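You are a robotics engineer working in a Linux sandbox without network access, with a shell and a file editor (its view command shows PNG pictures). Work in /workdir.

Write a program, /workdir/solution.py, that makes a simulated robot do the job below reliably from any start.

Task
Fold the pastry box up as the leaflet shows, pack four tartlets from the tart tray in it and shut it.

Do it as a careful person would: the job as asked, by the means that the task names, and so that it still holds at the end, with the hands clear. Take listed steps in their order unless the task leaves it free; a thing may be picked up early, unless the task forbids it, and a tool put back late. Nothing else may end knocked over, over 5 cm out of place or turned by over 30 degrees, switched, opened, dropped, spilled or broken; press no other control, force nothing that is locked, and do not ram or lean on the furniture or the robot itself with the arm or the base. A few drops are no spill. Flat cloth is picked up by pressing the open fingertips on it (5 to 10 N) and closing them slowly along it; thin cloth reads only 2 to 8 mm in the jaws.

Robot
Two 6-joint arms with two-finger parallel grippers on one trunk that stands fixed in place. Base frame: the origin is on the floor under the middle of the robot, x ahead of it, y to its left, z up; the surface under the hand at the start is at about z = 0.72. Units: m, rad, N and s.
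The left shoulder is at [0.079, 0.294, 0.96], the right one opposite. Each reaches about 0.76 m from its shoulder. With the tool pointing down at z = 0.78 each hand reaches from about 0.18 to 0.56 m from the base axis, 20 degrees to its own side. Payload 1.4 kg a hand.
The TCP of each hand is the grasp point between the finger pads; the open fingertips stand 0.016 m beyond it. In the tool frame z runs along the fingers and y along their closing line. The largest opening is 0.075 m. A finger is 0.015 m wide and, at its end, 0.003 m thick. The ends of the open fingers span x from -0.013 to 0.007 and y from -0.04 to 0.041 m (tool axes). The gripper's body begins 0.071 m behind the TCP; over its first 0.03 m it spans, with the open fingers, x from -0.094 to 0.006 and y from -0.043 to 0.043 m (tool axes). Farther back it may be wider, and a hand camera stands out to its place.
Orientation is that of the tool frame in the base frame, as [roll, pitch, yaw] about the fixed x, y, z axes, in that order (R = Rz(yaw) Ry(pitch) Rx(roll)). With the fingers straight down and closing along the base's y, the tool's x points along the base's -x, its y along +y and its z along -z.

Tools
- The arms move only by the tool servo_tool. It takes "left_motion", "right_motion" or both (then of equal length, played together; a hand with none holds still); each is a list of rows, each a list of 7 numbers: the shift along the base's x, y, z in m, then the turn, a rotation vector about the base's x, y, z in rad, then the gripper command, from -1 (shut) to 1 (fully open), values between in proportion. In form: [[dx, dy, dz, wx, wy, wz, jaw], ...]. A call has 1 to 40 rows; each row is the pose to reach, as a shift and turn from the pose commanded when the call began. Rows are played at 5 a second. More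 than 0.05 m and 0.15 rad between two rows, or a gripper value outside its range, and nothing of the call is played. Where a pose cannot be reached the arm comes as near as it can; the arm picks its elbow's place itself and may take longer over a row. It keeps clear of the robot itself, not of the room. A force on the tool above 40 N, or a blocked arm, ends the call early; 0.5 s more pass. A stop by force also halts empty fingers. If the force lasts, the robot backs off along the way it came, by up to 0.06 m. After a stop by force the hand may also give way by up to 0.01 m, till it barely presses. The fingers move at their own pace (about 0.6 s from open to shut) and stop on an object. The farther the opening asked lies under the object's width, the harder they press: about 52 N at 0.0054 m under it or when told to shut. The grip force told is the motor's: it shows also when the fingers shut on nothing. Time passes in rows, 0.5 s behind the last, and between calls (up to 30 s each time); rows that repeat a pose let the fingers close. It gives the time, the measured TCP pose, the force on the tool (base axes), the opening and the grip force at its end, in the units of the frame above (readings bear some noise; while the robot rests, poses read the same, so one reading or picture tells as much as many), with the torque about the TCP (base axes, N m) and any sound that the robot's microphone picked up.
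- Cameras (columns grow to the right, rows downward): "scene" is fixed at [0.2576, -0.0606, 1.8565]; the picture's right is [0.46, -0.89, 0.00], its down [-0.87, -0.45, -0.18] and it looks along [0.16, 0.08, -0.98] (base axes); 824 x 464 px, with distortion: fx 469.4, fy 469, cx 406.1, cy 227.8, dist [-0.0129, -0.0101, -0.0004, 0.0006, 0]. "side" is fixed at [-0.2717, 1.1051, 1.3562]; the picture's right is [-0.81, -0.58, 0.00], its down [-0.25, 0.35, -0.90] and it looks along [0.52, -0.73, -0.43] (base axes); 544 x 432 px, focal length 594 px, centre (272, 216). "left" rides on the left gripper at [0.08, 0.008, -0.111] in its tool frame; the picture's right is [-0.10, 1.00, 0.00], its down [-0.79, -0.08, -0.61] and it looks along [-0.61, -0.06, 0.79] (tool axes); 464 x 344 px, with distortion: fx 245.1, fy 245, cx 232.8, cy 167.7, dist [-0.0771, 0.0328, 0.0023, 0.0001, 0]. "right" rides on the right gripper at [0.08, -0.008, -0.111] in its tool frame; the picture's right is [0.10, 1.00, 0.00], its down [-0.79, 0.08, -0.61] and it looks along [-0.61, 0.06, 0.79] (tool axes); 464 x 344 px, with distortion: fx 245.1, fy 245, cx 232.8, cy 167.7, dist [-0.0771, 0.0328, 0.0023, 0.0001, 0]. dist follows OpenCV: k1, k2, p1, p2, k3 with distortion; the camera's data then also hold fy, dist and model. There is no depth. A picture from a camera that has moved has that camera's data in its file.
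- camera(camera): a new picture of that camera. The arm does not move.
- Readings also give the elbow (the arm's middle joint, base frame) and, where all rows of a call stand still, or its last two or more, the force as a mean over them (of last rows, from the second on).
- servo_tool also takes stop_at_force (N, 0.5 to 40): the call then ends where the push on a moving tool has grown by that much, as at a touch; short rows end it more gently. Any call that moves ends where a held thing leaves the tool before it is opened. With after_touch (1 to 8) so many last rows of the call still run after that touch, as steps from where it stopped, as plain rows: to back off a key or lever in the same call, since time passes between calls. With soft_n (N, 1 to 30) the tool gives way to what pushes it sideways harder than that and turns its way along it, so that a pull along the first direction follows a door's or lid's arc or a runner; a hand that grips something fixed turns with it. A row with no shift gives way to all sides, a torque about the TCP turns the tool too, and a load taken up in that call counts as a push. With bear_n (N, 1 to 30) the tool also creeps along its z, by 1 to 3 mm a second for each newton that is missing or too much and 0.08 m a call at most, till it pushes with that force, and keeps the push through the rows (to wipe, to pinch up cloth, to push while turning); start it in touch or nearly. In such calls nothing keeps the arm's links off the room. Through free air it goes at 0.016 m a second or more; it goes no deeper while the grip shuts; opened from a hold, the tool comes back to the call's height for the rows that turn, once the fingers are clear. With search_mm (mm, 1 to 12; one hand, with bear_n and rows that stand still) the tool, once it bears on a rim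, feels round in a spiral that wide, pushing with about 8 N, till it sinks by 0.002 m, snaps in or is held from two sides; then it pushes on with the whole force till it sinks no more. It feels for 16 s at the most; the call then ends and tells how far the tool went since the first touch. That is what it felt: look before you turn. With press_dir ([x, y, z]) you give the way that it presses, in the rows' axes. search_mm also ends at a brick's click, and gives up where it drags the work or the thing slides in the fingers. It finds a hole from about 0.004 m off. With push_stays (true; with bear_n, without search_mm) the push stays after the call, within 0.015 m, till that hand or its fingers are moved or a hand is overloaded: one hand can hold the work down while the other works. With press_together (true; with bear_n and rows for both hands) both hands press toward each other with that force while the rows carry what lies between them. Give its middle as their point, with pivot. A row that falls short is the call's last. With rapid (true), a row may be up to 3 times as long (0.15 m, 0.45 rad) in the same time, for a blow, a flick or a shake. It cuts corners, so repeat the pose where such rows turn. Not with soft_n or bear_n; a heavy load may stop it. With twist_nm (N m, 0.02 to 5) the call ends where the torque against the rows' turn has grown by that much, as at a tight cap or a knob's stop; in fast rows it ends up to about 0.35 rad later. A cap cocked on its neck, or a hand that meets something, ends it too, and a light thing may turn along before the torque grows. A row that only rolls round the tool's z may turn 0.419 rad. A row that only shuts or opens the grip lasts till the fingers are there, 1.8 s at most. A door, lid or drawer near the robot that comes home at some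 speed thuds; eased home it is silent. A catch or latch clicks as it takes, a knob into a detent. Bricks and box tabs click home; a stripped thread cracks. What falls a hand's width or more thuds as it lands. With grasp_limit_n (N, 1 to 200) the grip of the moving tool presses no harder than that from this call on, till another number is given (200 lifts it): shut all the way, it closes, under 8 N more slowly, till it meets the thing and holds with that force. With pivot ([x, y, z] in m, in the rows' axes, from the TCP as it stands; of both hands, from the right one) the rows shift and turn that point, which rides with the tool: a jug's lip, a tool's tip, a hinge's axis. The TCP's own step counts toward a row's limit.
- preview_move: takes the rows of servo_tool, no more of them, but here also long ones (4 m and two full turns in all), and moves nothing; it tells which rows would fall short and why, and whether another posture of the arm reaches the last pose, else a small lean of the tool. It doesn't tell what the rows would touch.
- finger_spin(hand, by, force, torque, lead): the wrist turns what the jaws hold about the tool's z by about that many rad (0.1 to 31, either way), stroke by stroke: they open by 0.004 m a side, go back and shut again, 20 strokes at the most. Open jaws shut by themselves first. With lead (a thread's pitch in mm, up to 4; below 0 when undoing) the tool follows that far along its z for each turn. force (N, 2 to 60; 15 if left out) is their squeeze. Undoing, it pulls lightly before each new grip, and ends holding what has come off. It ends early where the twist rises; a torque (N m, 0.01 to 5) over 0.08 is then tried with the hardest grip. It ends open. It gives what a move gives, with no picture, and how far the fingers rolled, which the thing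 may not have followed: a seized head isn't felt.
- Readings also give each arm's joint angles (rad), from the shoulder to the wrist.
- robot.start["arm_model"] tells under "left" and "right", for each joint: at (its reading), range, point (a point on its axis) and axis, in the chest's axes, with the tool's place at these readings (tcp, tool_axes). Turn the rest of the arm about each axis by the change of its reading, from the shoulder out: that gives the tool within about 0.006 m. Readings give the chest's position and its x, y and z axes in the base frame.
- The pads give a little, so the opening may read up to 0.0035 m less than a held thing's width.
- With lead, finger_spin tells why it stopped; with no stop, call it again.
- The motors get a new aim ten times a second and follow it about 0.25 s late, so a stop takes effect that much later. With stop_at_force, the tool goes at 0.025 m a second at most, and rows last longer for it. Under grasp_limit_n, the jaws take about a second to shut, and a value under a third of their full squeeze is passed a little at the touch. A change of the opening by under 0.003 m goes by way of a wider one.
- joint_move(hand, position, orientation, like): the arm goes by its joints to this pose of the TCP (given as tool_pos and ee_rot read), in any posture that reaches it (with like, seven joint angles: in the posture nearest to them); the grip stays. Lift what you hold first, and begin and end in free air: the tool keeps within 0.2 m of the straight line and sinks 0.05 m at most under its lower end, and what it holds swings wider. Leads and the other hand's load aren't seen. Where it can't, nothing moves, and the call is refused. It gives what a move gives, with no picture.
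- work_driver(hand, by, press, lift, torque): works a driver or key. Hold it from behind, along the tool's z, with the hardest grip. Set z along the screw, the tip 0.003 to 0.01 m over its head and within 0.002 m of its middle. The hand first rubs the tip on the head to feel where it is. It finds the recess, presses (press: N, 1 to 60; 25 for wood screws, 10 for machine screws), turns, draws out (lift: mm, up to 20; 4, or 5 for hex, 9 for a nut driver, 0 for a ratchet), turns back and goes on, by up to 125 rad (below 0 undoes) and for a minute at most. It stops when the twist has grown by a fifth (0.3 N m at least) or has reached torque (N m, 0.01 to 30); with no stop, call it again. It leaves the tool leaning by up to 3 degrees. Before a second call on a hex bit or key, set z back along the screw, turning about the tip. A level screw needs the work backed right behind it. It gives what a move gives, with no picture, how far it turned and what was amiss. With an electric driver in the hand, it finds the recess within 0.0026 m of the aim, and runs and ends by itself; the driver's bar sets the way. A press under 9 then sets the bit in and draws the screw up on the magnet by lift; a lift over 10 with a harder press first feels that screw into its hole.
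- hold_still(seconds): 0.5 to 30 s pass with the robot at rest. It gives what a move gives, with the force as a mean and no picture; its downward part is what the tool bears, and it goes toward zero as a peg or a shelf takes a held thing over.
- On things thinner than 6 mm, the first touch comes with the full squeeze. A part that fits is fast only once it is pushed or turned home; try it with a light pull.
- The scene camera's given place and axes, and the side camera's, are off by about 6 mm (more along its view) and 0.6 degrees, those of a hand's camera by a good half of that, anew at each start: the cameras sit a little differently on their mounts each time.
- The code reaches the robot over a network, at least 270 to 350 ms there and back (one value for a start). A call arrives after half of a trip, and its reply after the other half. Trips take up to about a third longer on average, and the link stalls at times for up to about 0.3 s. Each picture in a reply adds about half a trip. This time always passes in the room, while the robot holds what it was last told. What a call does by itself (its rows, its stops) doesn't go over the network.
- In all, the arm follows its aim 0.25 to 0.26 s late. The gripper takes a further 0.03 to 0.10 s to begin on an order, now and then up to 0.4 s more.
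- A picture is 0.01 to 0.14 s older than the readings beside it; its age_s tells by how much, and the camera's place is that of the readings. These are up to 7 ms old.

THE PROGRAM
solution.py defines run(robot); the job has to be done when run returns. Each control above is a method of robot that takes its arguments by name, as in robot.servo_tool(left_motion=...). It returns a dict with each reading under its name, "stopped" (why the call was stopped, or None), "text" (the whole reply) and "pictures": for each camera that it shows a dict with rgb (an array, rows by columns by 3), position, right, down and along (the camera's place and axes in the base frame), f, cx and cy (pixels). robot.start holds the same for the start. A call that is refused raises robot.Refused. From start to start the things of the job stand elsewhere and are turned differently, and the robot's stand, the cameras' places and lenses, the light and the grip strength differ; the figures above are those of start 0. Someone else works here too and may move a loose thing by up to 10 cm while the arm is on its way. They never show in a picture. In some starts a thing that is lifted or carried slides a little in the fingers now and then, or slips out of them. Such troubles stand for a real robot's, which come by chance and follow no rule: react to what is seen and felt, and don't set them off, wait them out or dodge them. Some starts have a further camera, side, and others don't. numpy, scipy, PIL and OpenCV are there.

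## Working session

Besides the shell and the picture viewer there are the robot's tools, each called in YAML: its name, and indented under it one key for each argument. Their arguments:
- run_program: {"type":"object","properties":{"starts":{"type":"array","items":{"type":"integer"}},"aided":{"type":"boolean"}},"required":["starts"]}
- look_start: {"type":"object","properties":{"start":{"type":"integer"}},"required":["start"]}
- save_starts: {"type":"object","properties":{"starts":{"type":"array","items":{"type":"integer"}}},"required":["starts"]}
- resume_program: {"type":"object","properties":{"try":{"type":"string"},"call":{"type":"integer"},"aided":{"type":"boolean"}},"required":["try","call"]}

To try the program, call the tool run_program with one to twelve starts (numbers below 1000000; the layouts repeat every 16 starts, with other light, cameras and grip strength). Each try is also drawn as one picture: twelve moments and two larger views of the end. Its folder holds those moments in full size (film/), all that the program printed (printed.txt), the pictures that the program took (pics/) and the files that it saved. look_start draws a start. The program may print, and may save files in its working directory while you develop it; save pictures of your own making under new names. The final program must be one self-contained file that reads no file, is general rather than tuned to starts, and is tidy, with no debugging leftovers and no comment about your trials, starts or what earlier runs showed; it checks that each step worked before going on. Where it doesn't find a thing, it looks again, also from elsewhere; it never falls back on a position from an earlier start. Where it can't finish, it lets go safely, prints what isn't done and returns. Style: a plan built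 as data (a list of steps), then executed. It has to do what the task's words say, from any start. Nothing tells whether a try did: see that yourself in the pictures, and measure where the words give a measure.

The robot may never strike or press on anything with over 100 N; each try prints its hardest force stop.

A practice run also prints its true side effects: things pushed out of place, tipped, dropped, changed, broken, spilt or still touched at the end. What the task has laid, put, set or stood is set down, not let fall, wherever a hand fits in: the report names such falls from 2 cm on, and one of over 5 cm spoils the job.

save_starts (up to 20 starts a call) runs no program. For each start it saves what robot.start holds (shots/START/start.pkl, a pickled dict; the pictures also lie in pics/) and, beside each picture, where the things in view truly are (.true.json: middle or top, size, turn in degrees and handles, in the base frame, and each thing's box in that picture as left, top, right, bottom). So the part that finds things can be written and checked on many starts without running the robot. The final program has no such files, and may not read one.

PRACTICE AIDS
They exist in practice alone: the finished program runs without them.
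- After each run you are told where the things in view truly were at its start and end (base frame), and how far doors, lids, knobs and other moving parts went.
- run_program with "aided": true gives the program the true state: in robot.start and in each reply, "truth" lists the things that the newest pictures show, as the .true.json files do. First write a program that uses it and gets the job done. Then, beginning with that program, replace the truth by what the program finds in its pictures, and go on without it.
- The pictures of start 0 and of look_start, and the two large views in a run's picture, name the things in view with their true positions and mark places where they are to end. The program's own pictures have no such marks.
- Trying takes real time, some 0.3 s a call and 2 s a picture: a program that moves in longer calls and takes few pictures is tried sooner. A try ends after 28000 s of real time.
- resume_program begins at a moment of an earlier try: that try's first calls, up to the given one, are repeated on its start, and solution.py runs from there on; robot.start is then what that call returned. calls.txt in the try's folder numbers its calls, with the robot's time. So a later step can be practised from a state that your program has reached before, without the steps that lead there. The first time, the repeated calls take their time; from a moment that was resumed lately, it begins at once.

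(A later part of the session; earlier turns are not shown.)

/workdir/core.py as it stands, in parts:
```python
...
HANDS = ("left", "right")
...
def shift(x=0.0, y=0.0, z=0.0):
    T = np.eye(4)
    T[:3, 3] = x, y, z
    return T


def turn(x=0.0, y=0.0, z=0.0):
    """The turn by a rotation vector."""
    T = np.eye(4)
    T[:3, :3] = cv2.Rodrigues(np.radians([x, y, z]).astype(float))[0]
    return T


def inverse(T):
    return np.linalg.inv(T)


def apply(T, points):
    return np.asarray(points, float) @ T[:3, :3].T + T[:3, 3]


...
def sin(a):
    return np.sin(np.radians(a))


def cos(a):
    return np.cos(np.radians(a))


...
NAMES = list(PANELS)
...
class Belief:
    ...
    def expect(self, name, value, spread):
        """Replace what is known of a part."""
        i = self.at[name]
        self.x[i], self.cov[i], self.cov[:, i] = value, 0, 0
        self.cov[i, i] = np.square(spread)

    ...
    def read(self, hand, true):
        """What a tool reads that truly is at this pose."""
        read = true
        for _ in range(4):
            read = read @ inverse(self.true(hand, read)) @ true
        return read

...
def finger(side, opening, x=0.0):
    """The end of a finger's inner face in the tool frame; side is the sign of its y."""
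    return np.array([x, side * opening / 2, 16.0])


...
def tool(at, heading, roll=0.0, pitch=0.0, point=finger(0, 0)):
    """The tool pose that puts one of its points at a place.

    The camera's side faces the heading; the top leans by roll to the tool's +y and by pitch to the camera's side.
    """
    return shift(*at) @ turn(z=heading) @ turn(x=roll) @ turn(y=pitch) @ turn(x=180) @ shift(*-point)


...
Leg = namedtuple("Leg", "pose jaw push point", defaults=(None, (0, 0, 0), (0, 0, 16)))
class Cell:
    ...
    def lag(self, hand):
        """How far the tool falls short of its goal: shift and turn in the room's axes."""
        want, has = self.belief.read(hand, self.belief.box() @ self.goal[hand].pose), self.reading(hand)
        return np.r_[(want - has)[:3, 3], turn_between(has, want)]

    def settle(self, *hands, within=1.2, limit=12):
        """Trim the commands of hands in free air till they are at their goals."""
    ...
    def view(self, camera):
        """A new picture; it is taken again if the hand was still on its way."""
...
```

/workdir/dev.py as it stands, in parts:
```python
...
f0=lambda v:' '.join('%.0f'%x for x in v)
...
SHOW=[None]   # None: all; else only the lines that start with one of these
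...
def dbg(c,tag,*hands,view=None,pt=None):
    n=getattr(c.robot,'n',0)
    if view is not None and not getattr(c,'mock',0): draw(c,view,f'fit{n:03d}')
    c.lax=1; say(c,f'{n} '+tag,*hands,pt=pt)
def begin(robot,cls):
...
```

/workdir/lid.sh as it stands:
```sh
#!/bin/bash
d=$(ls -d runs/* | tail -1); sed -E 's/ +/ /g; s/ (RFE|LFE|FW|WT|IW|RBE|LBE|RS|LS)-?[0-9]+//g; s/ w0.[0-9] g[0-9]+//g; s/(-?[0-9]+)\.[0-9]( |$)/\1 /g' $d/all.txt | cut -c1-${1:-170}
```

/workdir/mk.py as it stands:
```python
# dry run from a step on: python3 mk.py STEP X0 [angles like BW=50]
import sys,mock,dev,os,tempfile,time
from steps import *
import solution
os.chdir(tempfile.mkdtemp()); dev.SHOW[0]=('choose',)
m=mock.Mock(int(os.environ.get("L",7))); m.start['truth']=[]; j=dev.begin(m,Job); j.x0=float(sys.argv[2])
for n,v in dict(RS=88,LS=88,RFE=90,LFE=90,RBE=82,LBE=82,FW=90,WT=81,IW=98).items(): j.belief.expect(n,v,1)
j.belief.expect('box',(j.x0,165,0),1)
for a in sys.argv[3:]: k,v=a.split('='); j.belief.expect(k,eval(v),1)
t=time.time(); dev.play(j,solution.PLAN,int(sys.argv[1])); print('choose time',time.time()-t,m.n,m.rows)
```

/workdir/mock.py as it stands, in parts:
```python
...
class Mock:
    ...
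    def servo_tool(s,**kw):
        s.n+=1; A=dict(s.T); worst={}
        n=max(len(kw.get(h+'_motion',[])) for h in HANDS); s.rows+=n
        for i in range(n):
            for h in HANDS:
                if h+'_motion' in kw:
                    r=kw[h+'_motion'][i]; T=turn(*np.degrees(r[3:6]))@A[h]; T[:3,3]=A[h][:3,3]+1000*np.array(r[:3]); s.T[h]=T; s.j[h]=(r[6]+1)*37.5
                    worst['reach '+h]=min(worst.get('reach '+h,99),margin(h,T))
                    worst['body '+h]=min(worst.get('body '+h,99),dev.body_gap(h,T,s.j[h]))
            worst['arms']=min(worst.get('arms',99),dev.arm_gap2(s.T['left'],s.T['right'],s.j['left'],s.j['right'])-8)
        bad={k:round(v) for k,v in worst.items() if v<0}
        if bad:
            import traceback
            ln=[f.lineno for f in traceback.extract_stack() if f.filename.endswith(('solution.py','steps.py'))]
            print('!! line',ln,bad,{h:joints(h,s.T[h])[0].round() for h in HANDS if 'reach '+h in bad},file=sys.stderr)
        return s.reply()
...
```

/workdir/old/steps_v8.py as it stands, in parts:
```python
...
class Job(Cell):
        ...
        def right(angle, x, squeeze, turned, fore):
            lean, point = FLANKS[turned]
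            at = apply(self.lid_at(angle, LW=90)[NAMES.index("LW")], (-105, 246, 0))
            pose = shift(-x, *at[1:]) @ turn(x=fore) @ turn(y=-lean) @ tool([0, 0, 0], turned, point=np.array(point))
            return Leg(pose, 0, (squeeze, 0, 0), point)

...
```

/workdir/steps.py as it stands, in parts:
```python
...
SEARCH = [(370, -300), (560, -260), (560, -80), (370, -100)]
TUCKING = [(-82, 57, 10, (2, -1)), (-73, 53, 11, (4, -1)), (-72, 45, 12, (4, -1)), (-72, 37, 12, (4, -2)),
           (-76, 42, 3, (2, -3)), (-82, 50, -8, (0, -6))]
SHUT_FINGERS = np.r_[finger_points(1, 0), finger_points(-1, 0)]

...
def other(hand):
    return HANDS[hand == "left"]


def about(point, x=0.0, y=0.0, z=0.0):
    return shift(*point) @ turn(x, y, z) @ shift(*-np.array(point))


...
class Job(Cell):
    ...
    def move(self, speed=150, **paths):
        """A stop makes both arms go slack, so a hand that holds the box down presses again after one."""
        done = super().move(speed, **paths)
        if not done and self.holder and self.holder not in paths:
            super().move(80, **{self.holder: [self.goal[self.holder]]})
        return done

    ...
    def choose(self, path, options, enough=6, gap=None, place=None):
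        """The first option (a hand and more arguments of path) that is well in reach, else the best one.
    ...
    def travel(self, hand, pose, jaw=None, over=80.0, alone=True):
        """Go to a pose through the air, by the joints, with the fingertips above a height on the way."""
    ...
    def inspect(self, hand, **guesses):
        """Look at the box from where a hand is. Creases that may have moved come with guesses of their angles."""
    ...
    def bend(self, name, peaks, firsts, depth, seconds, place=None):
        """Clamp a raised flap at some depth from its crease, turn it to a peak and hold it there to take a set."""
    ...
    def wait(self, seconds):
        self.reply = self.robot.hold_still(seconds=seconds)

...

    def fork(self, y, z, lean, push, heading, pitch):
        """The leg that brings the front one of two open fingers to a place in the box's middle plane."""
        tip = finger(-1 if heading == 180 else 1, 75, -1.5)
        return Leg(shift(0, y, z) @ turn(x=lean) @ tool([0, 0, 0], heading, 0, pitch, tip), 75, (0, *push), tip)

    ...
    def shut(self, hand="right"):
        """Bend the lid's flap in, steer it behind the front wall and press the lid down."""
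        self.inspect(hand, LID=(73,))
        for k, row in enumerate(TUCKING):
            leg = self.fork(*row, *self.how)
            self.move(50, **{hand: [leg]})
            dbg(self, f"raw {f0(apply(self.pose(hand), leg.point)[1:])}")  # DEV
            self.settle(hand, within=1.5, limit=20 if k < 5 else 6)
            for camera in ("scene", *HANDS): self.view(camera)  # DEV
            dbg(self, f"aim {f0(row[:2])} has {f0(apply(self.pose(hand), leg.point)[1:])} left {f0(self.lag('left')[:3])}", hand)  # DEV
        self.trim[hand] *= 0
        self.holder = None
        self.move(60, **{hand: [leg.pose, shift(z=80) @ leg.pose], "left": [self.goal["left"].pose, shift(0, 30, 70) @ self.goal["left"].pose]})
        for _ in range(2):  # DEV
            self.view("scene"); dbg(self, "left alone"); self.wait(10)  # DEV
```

```bash
cd /workdir; python3 - <<'E'
s=open('steps.py').read()
a=s.index("TUCKING = "); b=s.index("SHUT_FINGERS =")
s=s[:a]+s[b:]
s=s[:s.index("    def fork(")]
s+='''    def fork(self, lift, bend, heading, pitch, gap=0.0, clear=0.0, press=0.0):
        """The leg for two open fingers: one is over the lid, the tip of the other on its flap or a gap before it.

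        The lid stands open by lift, and its flap at the angle bend.
        """
        frames, tip = self.frames(BW=90, LID=90 - lift, TUCK=bend), finger(-1 if heading == 180 else 1, 48, -1.5)
        lid, at = frames[NAMES.index("LID")], apply(frames[NAMES.index("TUCK")], (0, 302, 0))
        lean = np.degrees(np.arcsin((apply(inverse(lid), at)[2] + clear) / 48)) - lift
        force = 0 if gap else min(8, (bend - self.belief["TUCK"]) / 5)
        return Leg(shift(*at - gap * -lid[:3, 1] * 1) @ turn(x=lean) @ tool([0, 0, 0], heading, 0, pitch, tip), 48,
                   press * lid[:3, 2] - force * lid[:3, 1], tip)

    def tucking(self, *how):
        """The legs that bend the flap, take it down behind the front wall, leave it there and press the lid shut."""
        pressing = self.fork(0, 40, *how, 6, press=5)
        return [*(self.fork(*angles, *how, clear=3) for angles in ((17, 85), (16, 102), (12, 103), (8, 103))),
                self.fork(7, 60, *how, 5, press=2), pressing._replace(pose=about(apply(pressing.pose, pressing.point * [1, -1, 1]), x=-16) @ pressing.pose)]

    def take_lid(self, hand="right"):
        """Take the lid over with open fingers: one lies on it, the other stands before its flap."""
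        def path(*how):
            on = self.fork(17, self.belief["TUCK"], *how, 4, press=1)
            return [shift(0, -4, 35) @ on.pose, on]
        self.holder = None
        _, *self.how = self.choose(lambda *how: path(*how) + self.tucking(*how), [
            (hand, heading, pitch) for heading in (180, 0) for pitch in (0, 10, -10, 20, -20, 30, -30)], 4)
        self.holder = other(hand)
        pose = self.goal[hand].pose
        self.move(80, **{hand: [pose, shift(0, -25, 50) @ pose]})
        self.travel(hand, path(*self.how)[0], 48, over=100)
        self.inspect(hand, LID=(70,))
        self.move(50, **{hand: path(*self.how)})
        self.settle(hand)
        self.view("scene"); dbg(self, "forked", *HANDS)  # DEV
        pose, self.holder = self.goal[other(hand)].pose, hand
        self.move(80, **{other(hand): [pose @ shift(z=-50)]})

    def shut(self, hand="right"):
        """Bend the lid's flap in, steer it behind the front wall and press the lid down."""
        self.inspect(hand, LID=(73,))
        self.move(50, **{hand: [self.fork(17, self.belief["TUCK"], *self.how, 1.5, press=1)]})
        self.settle(hand)
        dbg(self, "touching", hand)  # DEV
        for k, leg in enumerate(self.tucking(*self.how)):
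            self.move(50, **{hand: [leg]})
            dbg(self, f"raw {f0(apply(self.pose(hand), leg.point)[1:])}")  # DEV
            self.settle(hand, within=1.5, limit=20 if k < 5 else 6)
            for camera in ("scene", *HANDS): self.view(camera)  # DEV
            dbg(self, f"aim {f0(apply(leg.pose, leg.point)[1:])} has {f0(apply(self.pose(hand), leg.point)[1:])} trim {f0(self.trim[hand])} left {f0(self.lag('left')[:3])}", hand)  # DEV
        self.trim[hand] *= 0
        self.holder = None
        self.move(60, **{hand: [leg.pose, shift(0, -15, 80) @ leg.pose], "left": [self.goal["left"].pose, shift(0, 30, 70) @ self.goal["left"].pose]})
        for _ in range(2):  # DEV
            self.view("scene"); dbg(self, "left alone"); self.wait(10)  # DEV
'''
s=s.replace("at - gap * -lid[:3, 1] * 1","at + gap * lid[:3, 1]")
open('steps.py','w').write(s)
E
cat > t16.py <<'E'
import sys,mock,dev,os,tempfile,time
from steps import *
os.chdir(tempfile.mkdtemp()); dev.SHOW[0]=('R',)
m=mock.Mock(7); m.start['truth']=[]; j=dev.begin(m,Job)
for n,v in dict(RS=88,LS=88,RFE=90,LFE=90,RBE=82,LBE=82,FW=90,WT=81,IW=98,BW=45,RW=90,LW=87,TUCK=62).items(): j.belief.expect(n,v,1)
for leg in [j.fork(17,62,180,0,4)]+j.tucking(180,0):
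    print('R',apply(leg.pose,leg.point).round(1),apply(leg.pose,leg.point*[1,-1,1]).round(1),np.round(leg.push,1),'lean %.1f'%np.degrees(np.arcsin(leg.pose[1,2])))
for a,f in ((8,103),(7,92),(0,90)):
    F=j.frames(BW=90,LID=90-a,TUCK=f); print('R',a,apply(F[NAMES.index('TUCK')],[(0,286,0),(0,315,0)]).round(1).tolist())
print('R',apply(F[NAMES.index('WT')],[(0,-123.5,0),(0,-130.5,0)]).round(1).tolist(),apply(F[NAMES.index('IW')],[(0,-130.5,0),(0,-166,0)]).round(1).tolist())
E
python3 t16.py;for b in '(385,80,0)' '(355,130,0)'; do echo $b $(L=7 python3 mk.py 35 385 BW=45 RW=90 LW=87 TUCK=57 "box=$b" 2>&1 | grep -v "time" | cut -c1- | tr '\n' '|'); done
```

```text
R [  0.  -85.1  76.9] [  0.  -37.1  77.9] [ 0.  0. -0.] lean 1.1
R [  0.  -76.3  71.7] [  0.  -28.8  78.4] [ 0.   4.4 -1.3] lean 8.0
R [  0.  -72.3  67.4] [  0.  -24.9  75.1] [ 0.   7.7 -2.2] lean 9.2
R [  0.  -73.7  56.3] [  0.  -26.9  67.2] [ 0.   7.8 -1.7] lean 13.2
R [  0.  -74.5  45. ] [  0.  -28.7  59.2] [ 0.   7.9 -1.1] lean 17.2
R [  0.  -90.6  47. ] [  0.  -43.4  56. ] [ 0.  -0.2 -2. ] lean 10.7
R [  0.  -96.3  42.7] [  0.  -48.4  40. ] [ 0. -0. -5.] lean -3.2
R 8 [[0.0, -75.9, 61.0], [0.0, -73.4, 32.1]]
R 7 [[0.0, -76.3, 58.4], [0.0, -78.8, 29.5]]
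R 0 [[0.0, -77.5, 38.5], [0.0, -77.5, 9.5]]
R [[0.0, -86.7, 40.0], [0.0, -79.8, 41.1]] [[0.0, -78.1, 39.6], [0.0, -77.5, 4.1]]
(385,80,0) choose right 180 45 0 slack 7|choose left 180 0 slack 11|choose right 180 0 slack 7|choose left 90 -26 0 slack 8|
(355,130,0) choose right 180 45 0 slack 7|choose left 180 0 slack 5|choose right 180 10 slack 15|choose left 90 -26 0 slack 8|
```

resume_program:
  try: "089_start7"
  call: 448
  aided: true

```text
start 7: the program ran to its end; ended at 1166 s after 79 calls; force stops 0; side effects: tart box lid is still touched; picture: runs/091_start7/film.png
truly, at the start (base frame, m): pastry box middle [0.352, -0.018, 0.721], turned -15.0 degrees; tartlet middle [0.374, -0.299, 0.733], turned 121.0 degrees; pastry box inside top [0.352, -0.016, 0.723], turned -15.0 degrees; tartlet middle [0.521, -0.337, 0.733], turned 75.0 degrees; tartlet middle [0.299, -0.287, 0.733], turned 144.0 degrees; tartlet middle [0.446, -0.326, 0.733], turned 98.0 degrees; pastry box left side middle [0.255, 0.008, 0.721], turned to 0.0 degrees (shut 90.0, open 0.0); pastry box left front ear middle [0.227, -0.094, 0.721], turned to 0.0 degrees (shut 90.0, open 0.0); tart tray middle [0.41, -0.312, 0.724], turned 75.0 degrees; pastry box front wall middle [0.324, -0.12, 0.721], turned to -0.0 degrees (shut 90.0, open 0.0); hopper lid middle [0.36, -0.507, 0.736], turned -90.0 degrees; pastry box wall top middle [0.318, -0.141, 0.721], turned to 0.0 degrees (shut 90.0, open 0.0); pastry box inner wall middle [0.313, -0.161, 0.721], turned to 0.0 degrees (shut 90.0, open 0.0); pastry box left back ear middle [0.283, 0.109, 0.721], turned to 0.0 degrees (shut 90.0, open 0.0); pastry box back wall middle [0.379, 0.084, 0.721], turned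 to -0.0 degrees (shut 90.0, open 0.0); pastry box right side middle [0.448, -0.044, 0.721], turned to 0.0 degrees (shut 90.0, open 0.0)
truly, at the end (base frame, m): pastry box middle [0.374, 0.038, 0.721], turned 2.0 degrees; tartlet middle [0.407, 0.079, 0.732], turned 116.0 degrees; tartlet middle [0.342, 0.073, 0.732], turned 128.0 degrees; tartlet middle [0.408, 0.009, 0.732], turned -103.0 degrees; tartlet middle [0.342, 0.007, 0.732], turned -167.0 degrees; pastry box lid flap middle [0.376, -0.026, 0.835], turned to 30.0 degrees (shut 90.0, open 0.0); pastry box back wall middle [0.37, 0.128, 0.74], turned to 79.5 degrees (shut 90.0, open 0.0); pastry box wall top middle [0.376, -0.046, 0.759], turned to 85.1 degrees (shut 90.0, open 0.0); pastry box left back ear middle [0.31, 0.119, 0.74], turned to 88.4 degrees (shut 90.0, open 0.0); pastry box right back ear middle [0.431, 0.124, 0.74], turned to 88.6 degrees (shut 90.0, open 0.0); pastry box lid middle [0.373, 0.059, 0.797], turned to 72.2 degrees (shut 90.0, open 0.0); pastry box inner wall middle [0.376, -0.042, 0.741], turned to 93.7 degrees (shut 90.0, open 0.0); pastry box front wall middle [0.377, -0.049, 0.74], turned to 89.2 degrees (shut 90.0, open 0.0); pastry box left lid wing middle [0.295, 0.048, 0.786], turned to 86.5 degrees (shut 90.0, open 0.0); pastry box left side middle [0.292, 0.035, 0.74], turned to 88.6 degrees (shut 90.0, open 0.0); pastry box right side middle [0.455, 0.041, 0.74], turned to 89.6 degrees (shut 90.0, open 0.0)
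truly, parts that move: pastry box left side turns from 90 (shut) to 0 (open) degrees: 0 at the start, 0 to 88.6 on the way, 88.6 at the end; pastry box left front ear turns from 90 (shut) to 0 (open) degrees: 0 at the start, 0 to 89.4 on the way, 89.4 at the end; pastry box front wall turns from 90 (shut) to 0 (open) degrees: -0 at the start, -0 to 89.2 on the way, 89.2 at the end; pastry box wall top turns from 90 (shut) to 0 (open) degrees: 0 at the start, 0 to 85.1 on the way, 85.1 at the end; pastry box inner wall turns from 90 (shut) to 0 (open) degrees: 0 at the start, 0 to 93.8 on the way, 93.7 at the end; pastry box left back ear turns from 90 (shut) to 0 (open) degrees: 0 at the start, 0 to 90.1 on the way, 88.4 at the end; pastry box back wall turns from 90 (shut) to 0 (open) degrees: -0 at the start, -0 to 90.7 on the way, 79.5 at the end; pastry box right side turns from 90 (shut) to 0 (open) degrees: 0 at the start, 0 to 89.8 on the way, 89.6 at the end
```

```bash
cd /workdir; ./lid.sh 200 | tail -32
```

```text
450 see 0.93 d0 | box -6 0 1 y-0 t0 BW40 
453 propped | r -0 -95 -2 F -2 -1 16 | box -6 0 1 y-0 t0 BW40 
== step 35 prop_front [] call 454 t1054 | box -6 0 1 y-0 t0 BW40 
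choose left 180 0 slack 16
456 see 0.67 d0 | box -3 2 1 y0 t0 RW90 LW86 TUCK62 
460 pushed | l 1 20 64 F -1 -0 2 | r 2 -94 -2 F -2 -2 15 | box -5 -2 1 y0 t0 BW91 LID72 RW90 LW86 TUCK62 
== step 36 lower_lid [] call 461 t1072 | box -5 -2 1 y0 t0 BW91 LID72 RW90 LW86 TUCK62 
choose right 180 0 slack 20
464 see 0.98 d0 | box -3 1 1 y0 t0 BW91 LID72 LW86 TUCK62 
469 forked | l 2 23 63 F 1 0 1 | r -0 -60 76 F 1 0 1 w48 | box -3 1 1 y0 t0 BW90 LID73 LW86 TUCK62 
== step 37 take_lid [] call 471 t1087 | box -3 1 1 y0 t0 BW90 LID73 LW86 TUCK62 
choose left 90 -26 0 slack 8
473 see 0.95 d2 | box -3 2 1 y0 t0 BW90 LID73 LW86 TUCK62 
478 propped | l 2 96 2 F -2 4 21 w70 | box -2 -2 1 y0 t0 BW91 LID72 LW86 TUCK62 
== step 38 prop_back [] call 479 t1101 | box -2 -2 1 y0 t0 BW91 LID72 LW86 TUCK62 
480 see 0.93 d0 | box -1 0 1 y0 t0 BW91 LID72 LW86 TUCK62 
482 touching | r -1 -58 76 F 1 2 0 w48 | box -1 0 1 y0 t0 BW91 LID73 LW86 TUCK62 
483 raw -71 73 | box -1 0 1 y0 t0 BW91 LID78 LW86 TUCK62 
489 aim -76 72 has -72 73 trim 1 -11 -2 -3 -0 -0 left -3 -3 0 | r -0 -48 76 F -3 -3 0 w48 | box -1 0 1 y0 t0 BW91 LID77 LW86 TUCK62 
490 raw -70 71 | box -1 0 1 y0 t0 BW91 LID78 LW86 TUCK62 
494 aim -72 67 has -71 68 trim 0 -13 -5 -3 0 -0 left -3 -3 0 | r -1 -47 72 F -1 -5 1 w48 g2 | box -1 0 1 y0 t0 BW91 LID79 LW86 TUCK62 
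495 raw -73 54 | box -1 0 1 y0 t0 BW91 LID85 LW86 TUCK48 
500 aim -74 56 has -73 56 trim 0 -14 -1 -2 0 -0 left -3 -3 0 | r -1 -49 61 F 2 -5 -0 w48 g2 | box -1 0 1 y0 t0 BW91 LID84 LW86 TUCK50 
501 raw -73 52 | box -1 0 1 y0 t0 BW91 LID85 LW86 TUCK44 
507 aim -75 45 has -74 48 trim 1 -17 -19 -4 1 -1 left -3 -3 0 | r -1 -50 54 F -1 -6 7 w48 g2 | box -1 0 1 y0 t0 BW91 LID86 LW86 TUCK31 
508 raw -88 45 | box -1 -7 1 y1 t0 BW91 LID87 LW86 TUCK27 
514 aim -91 47 has -90 46 trim -9 -20 -15 -5 2 1 left -3 -3 0 | r 0 -66 50 F 0 2 5 w47 | box -1 -9 1 y1 t0 BW91 LID87 LW86 TUCK25 
515 raw -91 43 | box -1 -9 1 y1 t0 BW91 LID88 LW86 TUCK14 
521 aim -96 43 has -88 45 trim -6 -6 -6 -4 1 0 left -3 -3 0 | r -0 -64 43 F 2 1 9 w47 | box -1 -9 1 y1 t0 BW91 LID88 LW86 TUCK10 
523 left alone | box -1 -10 1 y1 t0 BW80 LID72 LW86 TUCK30 
525 left alone | box -1 -10 1 y1 t0 BW80 LID72 LW86 TUCK30 
== step 39 shut [] call 527 t1166 | box -1 -10 1 y1 t0 BW80 LID72 LW86 TUCK30 
```

```bash
cd /workdir; python3 - <<'E'
import cv2,numpy as np,glob
fs=sorted(glob.glob('runs/090_start7/pics/*right.png'))[-6:]
g=lambda i:(255*np.clip(i/np.percentile(i,99.5),0,1)**0.6).astype(np.uint8)
ims=[cv2.resize(g(cv2.imread(f))[95:245,110:240],None,fx=3.4,fy=3.4,interpolation=cv2.INTER_CUBIC) for f in fs]
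cv2.imwrite('v/a.png',np.vstack([np.hstack(ims[:3]),np.hstack(ims[3:])])); print(fs)
E
```

```text
['runs/090_start7/pics/542_right.png', 'runs/090_start7/pics/549_right.png', 'runs/090_start7/pics/556_right.png', 'runs/090_start7/pics/563_right.png', 'runs/090_start7/pics/570_right.png', 'runs/090_start7/pics/577_right.png']
```

View /workdir/v/a.png

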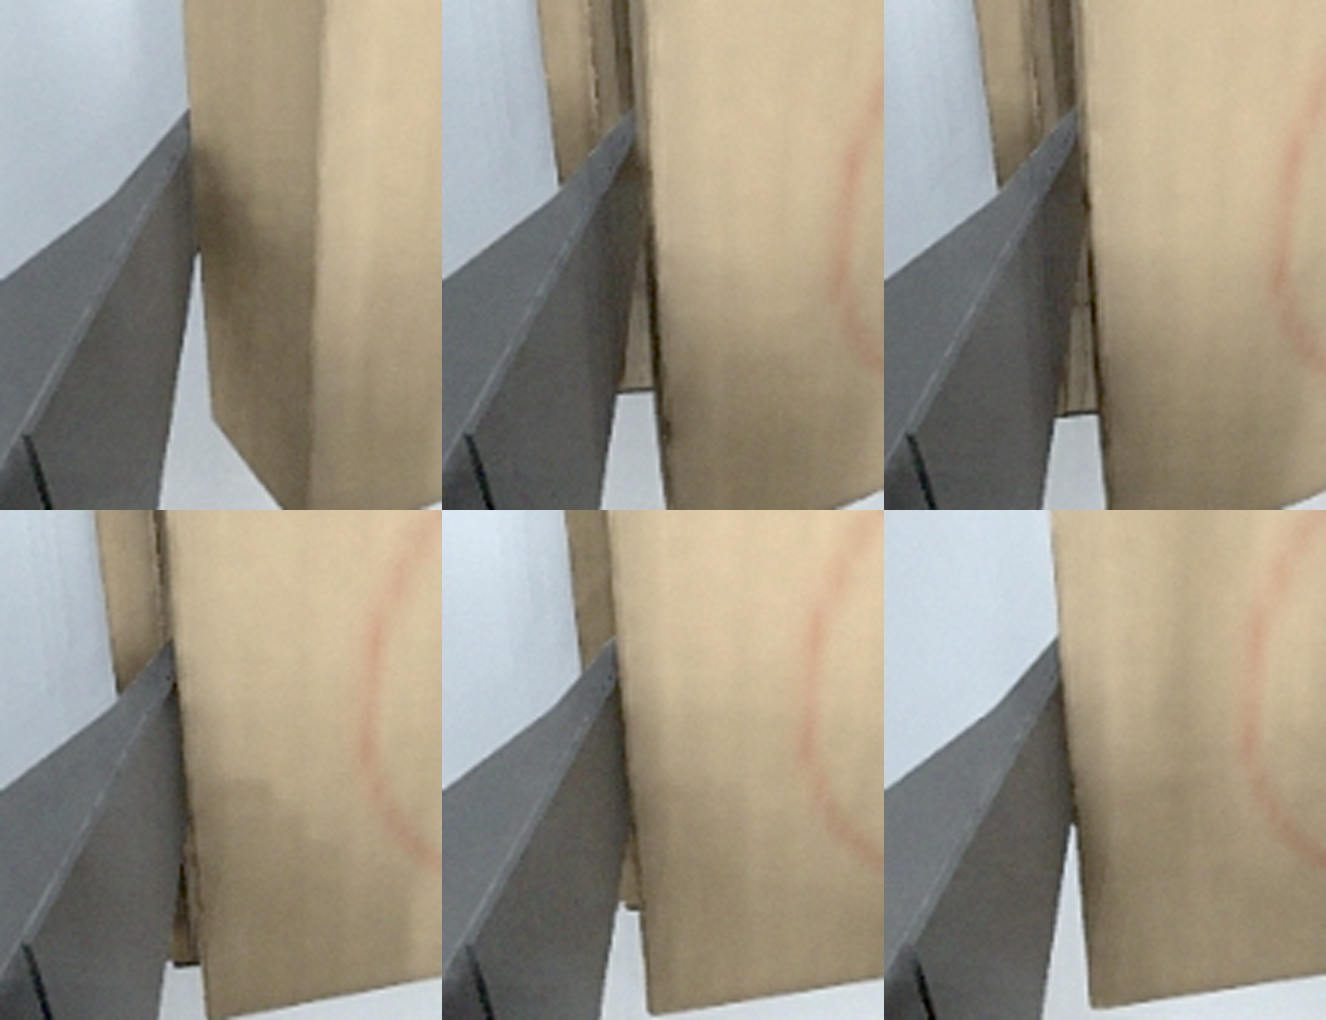

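```bash
cd /workdir; python3 - <<'E'
s=open('steps.py').read()
a=s.index("    def fork("); b=s.index("    def take_lid(")
s=s[:a]+'''    def fork(self, lift, ahead, below, jaw, push, heading, pitch):
        """The leg for two open fingers: one lies on the lid, which stands open by lift, and the other hangs over its front.

        The front fingertip is ahead of the flap's crease and below the lid's face; the push is along the lid and into it.
        """
        lid, tip = self.frames(BW=90, LID=90 - lift)[NAMES.index("LID")], finger(-1 if heading == 180 else 1, jaw, -1.5)
        lean = np.degrees(np.arcsin(below / jaw)) - lift
        return Leg(shift(*apply(lid, (0, 286 + ahead, below))) @ turn(x=lean) @ tool([0, 0, 0], heading, 0, pitch, tip), jaw,
                   lid[:3, :3] @ (0, -push[0], push[1]), tip)

    def before_flap(self, gap, *how):
        bend = self.belief["TUCK"]
        return self.fork(17, 29 * cos(bend) - 5.5 + 1.25 * gap, 29 * sin(bend) + 10, 60, (0, 1), *how)

'''+s[b:]
s=s.replace('''            on = self.fork(17, self.belief["TUCK"], *how, 4, press=1)
''','''            on = self.before_flap(5, *how)
''')
s=s.replace("path(*how) + self.tucking(*how)","path(*how) + [self.fork(*row, *how) for row in TUCKING]")
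s=s.replace("path(*self.how)[0], 48, over=100","path(*self.how)[0], 60, over=95")
s=s.replace('''        self.move(50, **{hand: [self.fork(17, self.belief["TUCK"], *self.how, 1.5, press=1)]})
        self.settle(hand)
        dbg(self, "touching", hand)  # DEV
        for k, leg in enumerate(self.tucking(*self.how)):
''','''        for k, row in enumerate(TUCKING):
            leg = self.fork(*row, *self.how)
''')
s=s.replace("SHUT_FINGERS =","""TUCKING = [(17, -2, 35, 60, (3, 1)), (14, -3, 26, 60, (5, 3)), (11, -3, 18, 60, (7, 4)), (8, -3, 18, 60, (7, 2)),
           (7, 13, 13, 75, (0, 1.5)), (0, 15, -5, 75, (0, 5))]
SHUT_FINGERS =""",1)
open('steps.py','w').write(s)
E
sed -i 's/for leg in .*:/for leg in [j.before_flap(5,180,0)]+[j.fork(*r,180,0) for r in TUCKING]:/' t16.py; python3 t16.py | head -7;for b in '(385,80,0)' '(355,130,0)'; do echo $b $(L=7 python3 mk.py 35 385 BW=45 RW=90 LW=87 TUCK=57 "box=$b" 2>&1 | grep -v "time" | cut -c1- | tr '\n' '|'); done
```

```text
R [  0.  -92.6  57.6] [  0.  -36.   77.5] [ 0.  -0.3 -1. ] lean 19.4
R [  0.  -76.8  53.4] [  0.  -19.9  72.6] [ 0.   2.6 -1.8] lean 18.7
R [  0.  -74.2  53.3] [  0.  -15.4  65.5] [ 0.   4.1 -4.1] lean 11.7
R [  0.  -73.2  52.7] [  0.  -13.6  59.5] [ 0.   6.1 -5.3] lean 6.5
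R [  0.  -73.7  44.4] [  0.  -14.6  54.2] [ 0.   6.7 -3. ] lean 9.5
R [  0.  -89.1  48.5] [  0.  -14.2  52.4] [ 0.  -0.2 -1.5] lean 3.0
R [  0. -91.  45.] [  0.  -16.2  40. ] [ 0. -0. -5.] lean -3.8
(385,80,0) choose right 180 45 0 slack 7|choose left 180 0 slack 11|choose right 180 0 slack 5|choose left 90 -26 0 slack 8|
(355,130,0) choose right 180 45 0 slack 7|choose left 180 0 slack 5|choose right 180 10 slack 11|choose left 90 -26 0 slack 8|
```

resume_program:
  try: "089_start7"
  call: 448
  aided: true

```text
start 7: the program ran to its end; ended at 1168 s after 81 calls; force stops 0; side effects: tart box flap is still touched; picture: runs/092_start7/film.png
truly, at the start (base frame, m): pastry box middle [0.352, -0.018, 0.721], turned -15.0 degrees; tartlet middle [0.374, -0.299, 0.733], turned 121.0 degrees; pastry box inside top [0.352, -0.016, 0.723], turned -15.0 degrees; tartlet middle [0.521, -0.337, 0.733], turned 75.0 degrees; tartlet middle [0.299, -0.287, 0.733], turned 144.0 degrees; tartlet middle [0.446, -0.326, 0.733], turned 98.0 degrees; pastry box left side middle [0.255, 0.008, 0.721], turned to 0.0 degrees (shut 90.0, open 0.0); pastry box left front ear middle [0.227, -0.094, 0.721], turned to 0.0 degrees (shut 90.0, open 0.0); tart tray middle [0.41, -0.312, 0.724], turned 75.0 degrees; pastry box front wall middle [0.324, -0.12, 0.721], turned to -0.0 degrees (shut 90.0, open 0.0); hopper lid middle [0.36, -0.507, 0.736], turned -90.0 degrees; pastry box wall top middle [0.318, -0.141, 0.721], turned to 0.0 degrees (shut 90.0, open 0.0); pastry box inner wall middle [0.313, -0.161, 0.721], turned to 0.0 degrees (shut 90.0, open 0.0); pastry box left back ear middle [0.283, 0.109, 0.721], turned to 0.0 degrees (shut 90.0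, open 0.0); pastry box back wall middle [0.379, 0.084, 0.721], turned to -0.0 degrees (shut 90.0, open 0.0); pastry box right side middle [0.448, -0.044, 0.721], turned to 0.0 degrees (shut 90.0, open 0.0)
truly, at the end (base frame, m): pastry box middle [0.374, -0.008, 0.721], turned 1.0 degrees; tartlet middle [0.408, 0.033, 0.732], turned 115.0 degrees; pastry box inside top [0.374, -0.006, 0.723], turned 1.0 degrees; tartlet middle [0.343, 0.029, 0.732], turned 127.0 degrees; tartlet middle [0.407, -0.038, 0.732], turned -104.0 degrees; tartlet middle [0.342, -0.038, 0.732], turned -168.0 degrees; pastry box lid flap middle [0.374, -0.058, 0.85], turned to -59.2 degrees (shut 90.0, open 0.0); pastry box lid middle [0.373, 0.014, 0.797], turned to 72.1 degrees (shut 90.0, open 0.0); pastry box left lid wing middle [0.296, 0.004, 0.786], turned to 86.5 degrees (shut 90.0, open 0.0); pastry box back wall middle [0.372, 0.082, 0.74], turned to 79.3 degrees (shut 90.0, open 0.0); pastry box wall top middle [0.375, -0.091, 0.759], turned to 88.5 degrees (shut 90.0, open 0.0); pastry box inner wall middle [0.375, -0.088, 0.74], turned to 90.4 degrees (shut 90.0, open 0.0); pastry box left back ear middle [0.312, 0.075, 0.74], turned to 88.5 degrees (shut 90.0, open 0.0); pastry box left side middle [0.292, -0.009, 0.74], turned to 89.3 degrees (shut 90.0, open 0.0); pastry box front wall middle [0.375, -0.095, 0.74], turned to 89.2 degrees (shut 90.0, open 0.0); pastry box right side middle [0.455, -0.007, 0.74], turned to 89.6 degrees (shut 90.0, open 0.0)
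truly, parts that move: pastry box left side turns from 90 (shut) to 0 (open) degrees: 0 at the start, 0 to 89.4 on the way, 89.3 at the end; pastry box left front ear turns from 90 (shut) to 0 (open) degrees: 0 at the start, 0 to 89.4 on the way, 89.4 at the end; pastry box front wall turns from 90 (shut) to 0 (open) degrees: -0 at the start, -0 to 89.2 on the way, 89.2 at the end; pastry box wall top turns from 90 (shut) to 0 (open) degrees: 0 at the start, 0 to 88.5 on the way, 88.5 at the end; pastry box inner wall turns from 90 (shut) to 0 (open) degrees: 0 at the start, 0 to 93.8 on the way, 90.4 at the end; pastry box left back ear turns from 90 (shut) to 0 (open) degrees: 0 at the start, 0 to 90.7 on the way, 88.5 at the end; pastry box back wall turns from 90 (shut) to 0 (open) degrees: -0 at the start, -0 to 90.7 on the way, 79.3 at the end; pastry box right side turns from 90 (shut) to 0 (open) degrees: 0 at the start, 0 to 89.8 on the way, 89.6 at the end
```

```bash
cd /workdir; ./lid.sh 200 | tail -24
```

```text
choose right 180 0 slack 17
467 see 0.93 d0 | box -4 -0 1 y-0 t0 BW91 LID72 LW86 TUCK62 
470 forked | l -0 23 63 F 1 -1 1 | r -1 -64 67 F 2 1 1 w59 | box -4 -0 1 y-0 t0 BW90 LID73 LW86 TUCK62 
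== step 37 take_lid [] call 472 t1086 | box -4 -0 1 y-0 t0 BW90 LID73 LW86 TUCK62 
choose left 90 -26 0 slack 8
474 see 0.96 d1 | box -3 2 1 y-1 t0 BW90 LID73 LW86 TUCK62 
479 propped | l 2 95 2 F -4 4 19 w69 | box -2 -4 1 y0 t0 BW91 LID72 LW86 TUCK62 
== step 38 prop_back [] call 480 t1100 | box -2 -4 1 y0 t0 BW91 LID72 LW86 TUCK62 
481 see 0.90 d0 | box -3 -1 1 y0 t0 BW91 LID72 LW86 TUCK62 
482 raw -85 57 | box -3 -1 1 y0 t0 BW90 LID72 LW86 TUCK63 
488 aim -77 53 has -86 54 trim 7 20 -10 2 -3 1 left -3 -2 0 | r -3 -57 62 F -5 -17 11 w62 g13 | box -3 -1 1 y0 t0 BW90 LID74 LW86 TUCK56 
489 raw -87 63 | box -3 -1 1 y0 t0 BW90 LID72 LW86 TUCK47 
495 aim -74 53 has -99 35 trim 15 20 3 8 -6 1 left -3 -2 -0 | r -3 -69 39 F 2 -10 2 w60 g4 | box -3 -1 1 y0 t0 BW90 LID89 LW87 TUCK-4 
496 raw -99 38 | box -3 -1 1 y0 t0 BW90 LID89 LW87 TUCK-14 
502 aim -73 53 has -96 45 trim 20 20 20 11 -5 1 left -3 -2 -0 | r -3 -66 49 F -1 -12 6 w61 g6 | box -3 -1 1 y0 t0 BW90 LID90 LW87 TUCK-32 
503 raw -64 43 | box -1 -2 1 y1 t0 BW90 LID93 LW87 TUCK-140 
509 aim -74 44 has -56 42 trim -7 -20 -12 -9 3 -1 left -3 -2 -0 | r -1 -26 46 F -4 -3 0 w60 | box -2 -4 1 y0 t0 BW90 LID90 LW87 TUCK-72 
510 raw -103 44 | box -3 -25 1 y0 t0 BW90 LID90 LW87 TUCK-70 
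516 aim -89 48 has -89 51 trim 4 4 8 1 -1 0 left -3 -2 -0 | r 0 -51 53 F 3 3 -1 w75 | box -3 -25 1 y0 t0 BW87 LID89 LW87 TUCK-70 
517 raw -87 42 | box -3 -24 1 y0 t0 BW87 LID94 LW87 TUCK-70 
523 aim -91 45 has -89 42 trim -3 -5 6 -1 0 0 left -3 -2 -0 | r -0 -51 39 F 1 2 1 w75 | box -3 -24 1 y0 t0 BW88 LID94 LW87 TUCK-70 
525 left alone | box -5 -55 1 y0 t0 BW79 LID72 LW87 TUCK-59 
527 left alone | box -5 -56 1 y0 t0 BW79 LID72 LW87 TUCK-59 
== step 39 shut [] call 529 t1168 | box -4 -56 1 y0 t0 BW79 LID72 LW86 TUCK-59 
```

```bash
cd /workdir; python3 - <<'E'
s=open('steps.py').read()
a=s.index("    def before_flap("); b=s.index("    def take_lid(")
s=s[:a]+'''    def before_flap(self, gap, force, *how):
        bend = self.belief["TUCK"]
        return self.fork(17, 29 * cos(bend) - 2 + 1.1 * gap, 29 * sin(bend) + 7.5, 75, (force, 1), *how)

'''+s[b:]
s=s.replace("self.before_flap(5, *how)","self.before_flap(5, 0, *how)")
s=s.replace("path(*self.how)[0], 60, over=95","path(*self.how)[0], 75, over=95")
a=s.index("TUCKING = "); b=s.index("SHUT_FINGERS =")
s=s[:a]+'''TUCKING = [(20, 2, 42, 75, (2.5, 1)), (20, -10, 42, 75, (4.5, 1)), (15, -7, 30, 68, (5, 3)), (11, -3, 18, 60, (7, 4)),
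           (8, -3, 18, 60, (7, 2)), (7, 13, 13, 75, (0, 1.5)), (0, 15, -5, 75, (0, 5))]
'''+s[b:]
s=s.replace('''        for k, row in enumerate(TUCKING):
''','''        self.move(40, **{hand: [self.before_flap(-1, 2, *self.how)]})
        dbg(self, f"touch {f0(apply(self.pose(hand), self.goal[hand].point)[1:])} for {f0(apply(self.goal[hand].pose, self.goal[hand].point)[1:])}", hand)  # DEV
        for k, row in enumerate(TUCKING):
''')
s=s.replace("self.settle(hand, within=1.5, limit=20 if k < 5 else 6)","if k: self.settle(hand, within=1.5, limit=15 if k < 6 else 6)")
s=s.replace('''            for camera in ("scene", *HANDS): self.view(camera)  # DEV
            dbg(self, f"aim {f0(apply(leg.pose''','''            self.view(hand)  # DEV
            dbg(self, f"aim {f0(apply(leg.pose''')
open('steps.py','w').write(s)
E
sed -i 's/before_flap(5,180/before_flap(5,0,180/' t16.py; python3 t16.py | head -8;for b in '(385,80,0)' '(355,130,0)'; do echo $b $(L=7 python3 mk.py 35 385 BW=45 RW=90 LW=87 TUCK=57 "box=$b" 2>&1 | grep -v "time" | cut -c1- | tr '\n' '|'); done
```

```text
R [  0.  -94.5  60.8] [  0.  -20.5  72.8] [ 0.  -0.3 -1. ] lean 9.2
R [  0.  -81.9  56.7] [ 0.  -9.2 74.9] [ 0.   2.  -1.8] lean 14.1
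R [  0.  -70.7  52.6] [ 0.   2.1 70.8] [ 0.   3.9 -2.5] lean 14.1
R [  0.  -71.1  51.2] [ 0.  -4.4 64.4] [ 0.   4.1 -4.2] lean 11.2
R [  0.  -73.2  52.7] [  0.  -13.6  59.5] [ 0.   6.1 -5.3] lean 6.5
R [  0.  -73.7  44.4] [  0.  -14.6  54.2] [ 0.   6.7 -3. ] lean 9.5
R [  0.  -89.1  48.5] [  0.  -14.2  52.4] [ 0.  -0.2 -1.5] lean 3.0
R [  0. -91.  45.] [  0.  -16.2  40. ] [ 0. -0. -5.] lean -3.8
(385,80,0) choose right 180 45 0 slack 7|choose left 180 0 slack 11|choose right 180 0 slack 5|choose left 90 -26 0 slack 8|
(355,130,0) !! line [793, 61] {'arms': -5} {}|choose right 180 45 0 slack 7|choose left 180 0 slack 5|choose right 180 10 slack 11|choose left 90 -26 0 slack 8|
```

resume_program:
  try: "089_start7"
  call: 448
  aided: true

```text
start 7: the program ran to its end; ended at 1169 s after 75 calls; force stops 0; side effects: tart box lid is still touched; picture: runs/093_start7/film.png
truly, at the start (base frame, m): pastry box middle [0.352, -0.018, 0.721], turned -15.0 degrees; tartlet middle [0.374, -0.299, 0.733], turned 121.0 degrees; pastry box inside top [0.352, -0.016, 0.723], turned -15.0 degrees; tartlet middle [0.521, -0.337, 0.733], turned 75.0 degrees; tartlet middle [0.299, -0.287, 0.733], turned 144.0 degrees; tartlet middle [0.446, -0.326, 0.733], turned 98.0 degrees; pastry box left side middle [0.255, 0.008, 0.721], turned to 0.0 degrees (shut 90.0, open 0.0); pastry box left front ear middle [0.227, -0.094, 0.721], turned to 0.0 degrees (shut 90.0, open 0.0); tart tray middle [0.41, -0.312, 0.724], turned 75.0 degrees; pastry box front wall middle [0.324, -0.12, 0.721], turned to -0.0 degrees (shut 90.0, open 0.0); hopper lid middle [0.36, -0.507, 0.736], turned -90.0 degrees; pastry box wall top middle [0.318, -0.141, 0.721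], turned to 0.0 degrees (shut 90.0, open 0.0); pastry box inner wall middle [0.313, -0.161, 0.721], turned to 0.0 degrees (shut 90.0, open 0.0); pastry box left back ear middle [0.283, 0.109, 0.721], turned to 0.0 degrees (shut 90.0, open 0.0); pastry box back wall middle [0.379, 0.084, 0.721], turned to -0.0 degrees (shut 90.0, open 0.0); pastry box right side middle [0.448, -0.044, 0.721], turned to 0.0 degrees (shut 90.0, open 0.0)
truly, at the end (base frame, m): pastry box middle [0.373, 0.03, 0.721], turned 1.0 degrees; tartlet middle [0.406, 0.071, 0.732], turned 115.0 degrees; tartlet middle [0.341, 0.066, 0.732], turned 128.0 degrees; tartlet middle [0.406, 0.001, 0.732], turned -104.0 degrees; tartlet middle [0.341, 0.0, 0.732], turned -168.0 degrees; pastry box lid flap middle [0.374, -0.017, 0.849], turned to 76.0 degrees (shut 90.0, open 0.0); pastry box lid middle [0.372, 0.058, 0.808], turned to 61.7 degrees (shut 90.0, open 0.0); pastry box back wall middle [0.37, 0.12, 0.74], turned to 80.5 degrees (shut 90.0, open 0.0); pastry box wall top middle [0.374, -0.054, 0.759], turned to 85.1 degrees (shut 90.0, open 0.0); pastry box left back ear middle [0.31, 0.112, 0.74], turned to 88.5 degrees (shut 90.0, open 0.0); pastry box right back ear middle [0.431, 0.115, 0.74], turned to 88.7 degrees (shut 90.0, open 0.0); pastry box left lid wing middle [0.294, 0.046, 0.799], turned to 86.4 degrees (shut 90.0, open 0.0); pastry box inner wall middle [0.374, -0.05, 0.741], turned to 93.7 degrees (shut 90.0, open 0.0); pastry box front wall middle [0.375, -0.057, 0.74], turned to 89.2 degrees (shut 90.0, open 0.0); pastry box left side middle [0.291, 0.028, 0.74], turned to 88.4 degrees (shut 90.0, open 0.0); pastry box right side middle [0.454, 0.032, 0.74], turned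 to 89.6 degrees (shut 90.0, open 0.0)
truly, parts that move: pastry box left side turns from 90 (shut) to 0 (open) degrees: 0 at the start, 0 to 88.5 on the way, 88.4 at the end; pastry box left front ear turns from 90 (shut) to 0 (open) degrees: 0 at the start, 0 to 89.4 on the way, 89.4 at the end; pastry box front wall turns from 90 (shut) to 0 (open) degrees: -0 at the start, -0 to 89.2 on the way, 89.2 at the end; pastry box wall top turns from 90 (shut) to 0 (open) degrees: 0 at the start, 0 to 85.1 on the way, 85.1 at the end; pastry box inner wall turns from 90 (shut) to 0 (open) degrees: 0 at the start, 0 to 93.8 on the way, 93.7 at the end; pastry box left back ear turns from 90 (shut) to 0 (open) degrees: 0 at the start, 0 to 90 on the way, 88.5 at the end; pastry box back wall turns from 90 (shut) to 0 (open) degrees: -0 at the start, -0 to 90.7 on the way, 80.5 at the end; pastry box right side turns from 90 (shut) to 0 (open) degrees: 0 at the start, 0 to 89.8 on the way, 89.6 at the end
  !! 493 stopped in row 1 (right hand): the held thing left the tool; the commanded pose is now the
```

```bash
cd /workdir; ./lid.sh 200 | tail -24
```

```text
choose left 90 -26 0 slack 8
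476 see 0.94 d1 | box -3 1 1 y-0 t0 BW90 LID74 LW86 TUCK62 
481 propped | l 3 95 2 F -3 6 24 w69 | box -3 -3 1 y-0 t0 BW91 LID73 LW86 TUCK62 
== step 38 prop_back [] call 482 t1104 | box -3 -3 1 y-0 t0 BW91 LID73 LW86 TUCK62 
483 see 0.87 d0 | box -4 -1 1 y-0 t0 BW91 LID73 LW86 TUCK62 
484 touch -88 59 for -88 59 | r -2 -51 65 F -2 -3 0 w74 | box -4 -1 1 y-0 t0 BW91 LID72 LW86 TUCK66 
485 raw -81 53 | box -4 -1 1 y-0 t0 BW91 LID72 LW86 TUCK82 
486 aim -82 57 has -81 53 trim 0 2 2 0 -0 0 left -3 -2 -0 | r -1 -44 61 F 3 1 1 w74 | box -4 -1 1 y-0 t0 BW91 LID72 LW86 TUCK82 
487 raw -65 52 | box -4 -1 1 y-0 t0 BW91 LID69 LW86 TUCK108 
491 aim -71 53 has -66 53 trim 1 -13 -1 -3 0 0 left -3 -2 -0 | r -0 -29 62 F -0 -1 0 w74 | box -4 -1 1 y-0 t0 BW90 LID68 LW86 TUCK104 
492 raw -56 57 | box -2 -2 1 y-0 t0 BW89 LID66 LW86 TUCK122 
 !! 493 stopped in row 1 (right hand): the held thing left the tool; the commanded pose is now the
497 aim -71 51 has -57 54 trim -7 -15 -10 -7 2 -0 left -4 -3 -1 | r 1 -23 60 F -2 -2 5 w68 g4 | box -1 -3 1 y-0 t0 BW85 LID74 LW86 TUCK127 
498 raw -50 65 | box 0 -4 1 y1 t0 BW84 LID71 LW86 TUCK130 
502 aim -73 53 has -48 72 trim -15 -15 -15 -12 3 -0 left -4 -3 -1 | r 1 -18 75 F -1 -5 12 w62 g11 | box 0 -4 1 y1 t0 BW83 LID68 LW86 TUCK130 
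503 raw -49 66 | box 0 -4 1 y1 t0 BW83 LID70 LW86 TUCK130 
507 aim -74 44 has -50 65 trim -15 -15 -15 -11 4 -1 left -4 -3 -1 | r 1 -20 70 F 2 -4 10 w62 g11 | box 0 -4 1 y1 t0 BW83 LID71 LW86 TUCK130 
508 raw -67 63 | box 0 -4 1 y1 t0 BW83 LID76 LW86 TUCK119 
512 aim -89 48 has -68 62 trim -15 -15 -15 -10 3 0 left -4 -3 -1 | r 1 -30 64 F 1 1 9 w73 g9 | box 0 -4 1 y1 t0 BW83 LID76 LW86 TUCK119 
513 raw -66 70 | box 0 -4 1 y1 t0 BW83 LID74 LW86 TUCK118 
517 aim -91 45 has -65 69 trim -6 -6 -6 -6 2 1 left -4 -3 -1 | r 2 -27 68 F -0 -1 15 w74 g13 | box 0 -5 1 y1 t0 BW82 LID75 LW86 TUCK118 
519 left alone | box -5 -18 1 y-0 t0 BW81 LID62 LW86 TUCK76 
521 left alone | box -5 -18 1 y-0 t0 BW81 LID62 LW86 TUCK76 
== step 39 shut [] call 523 t1168 | box -4 -18 1 y-0 t0 BW80 LID62 LW86 TUCK76 
```

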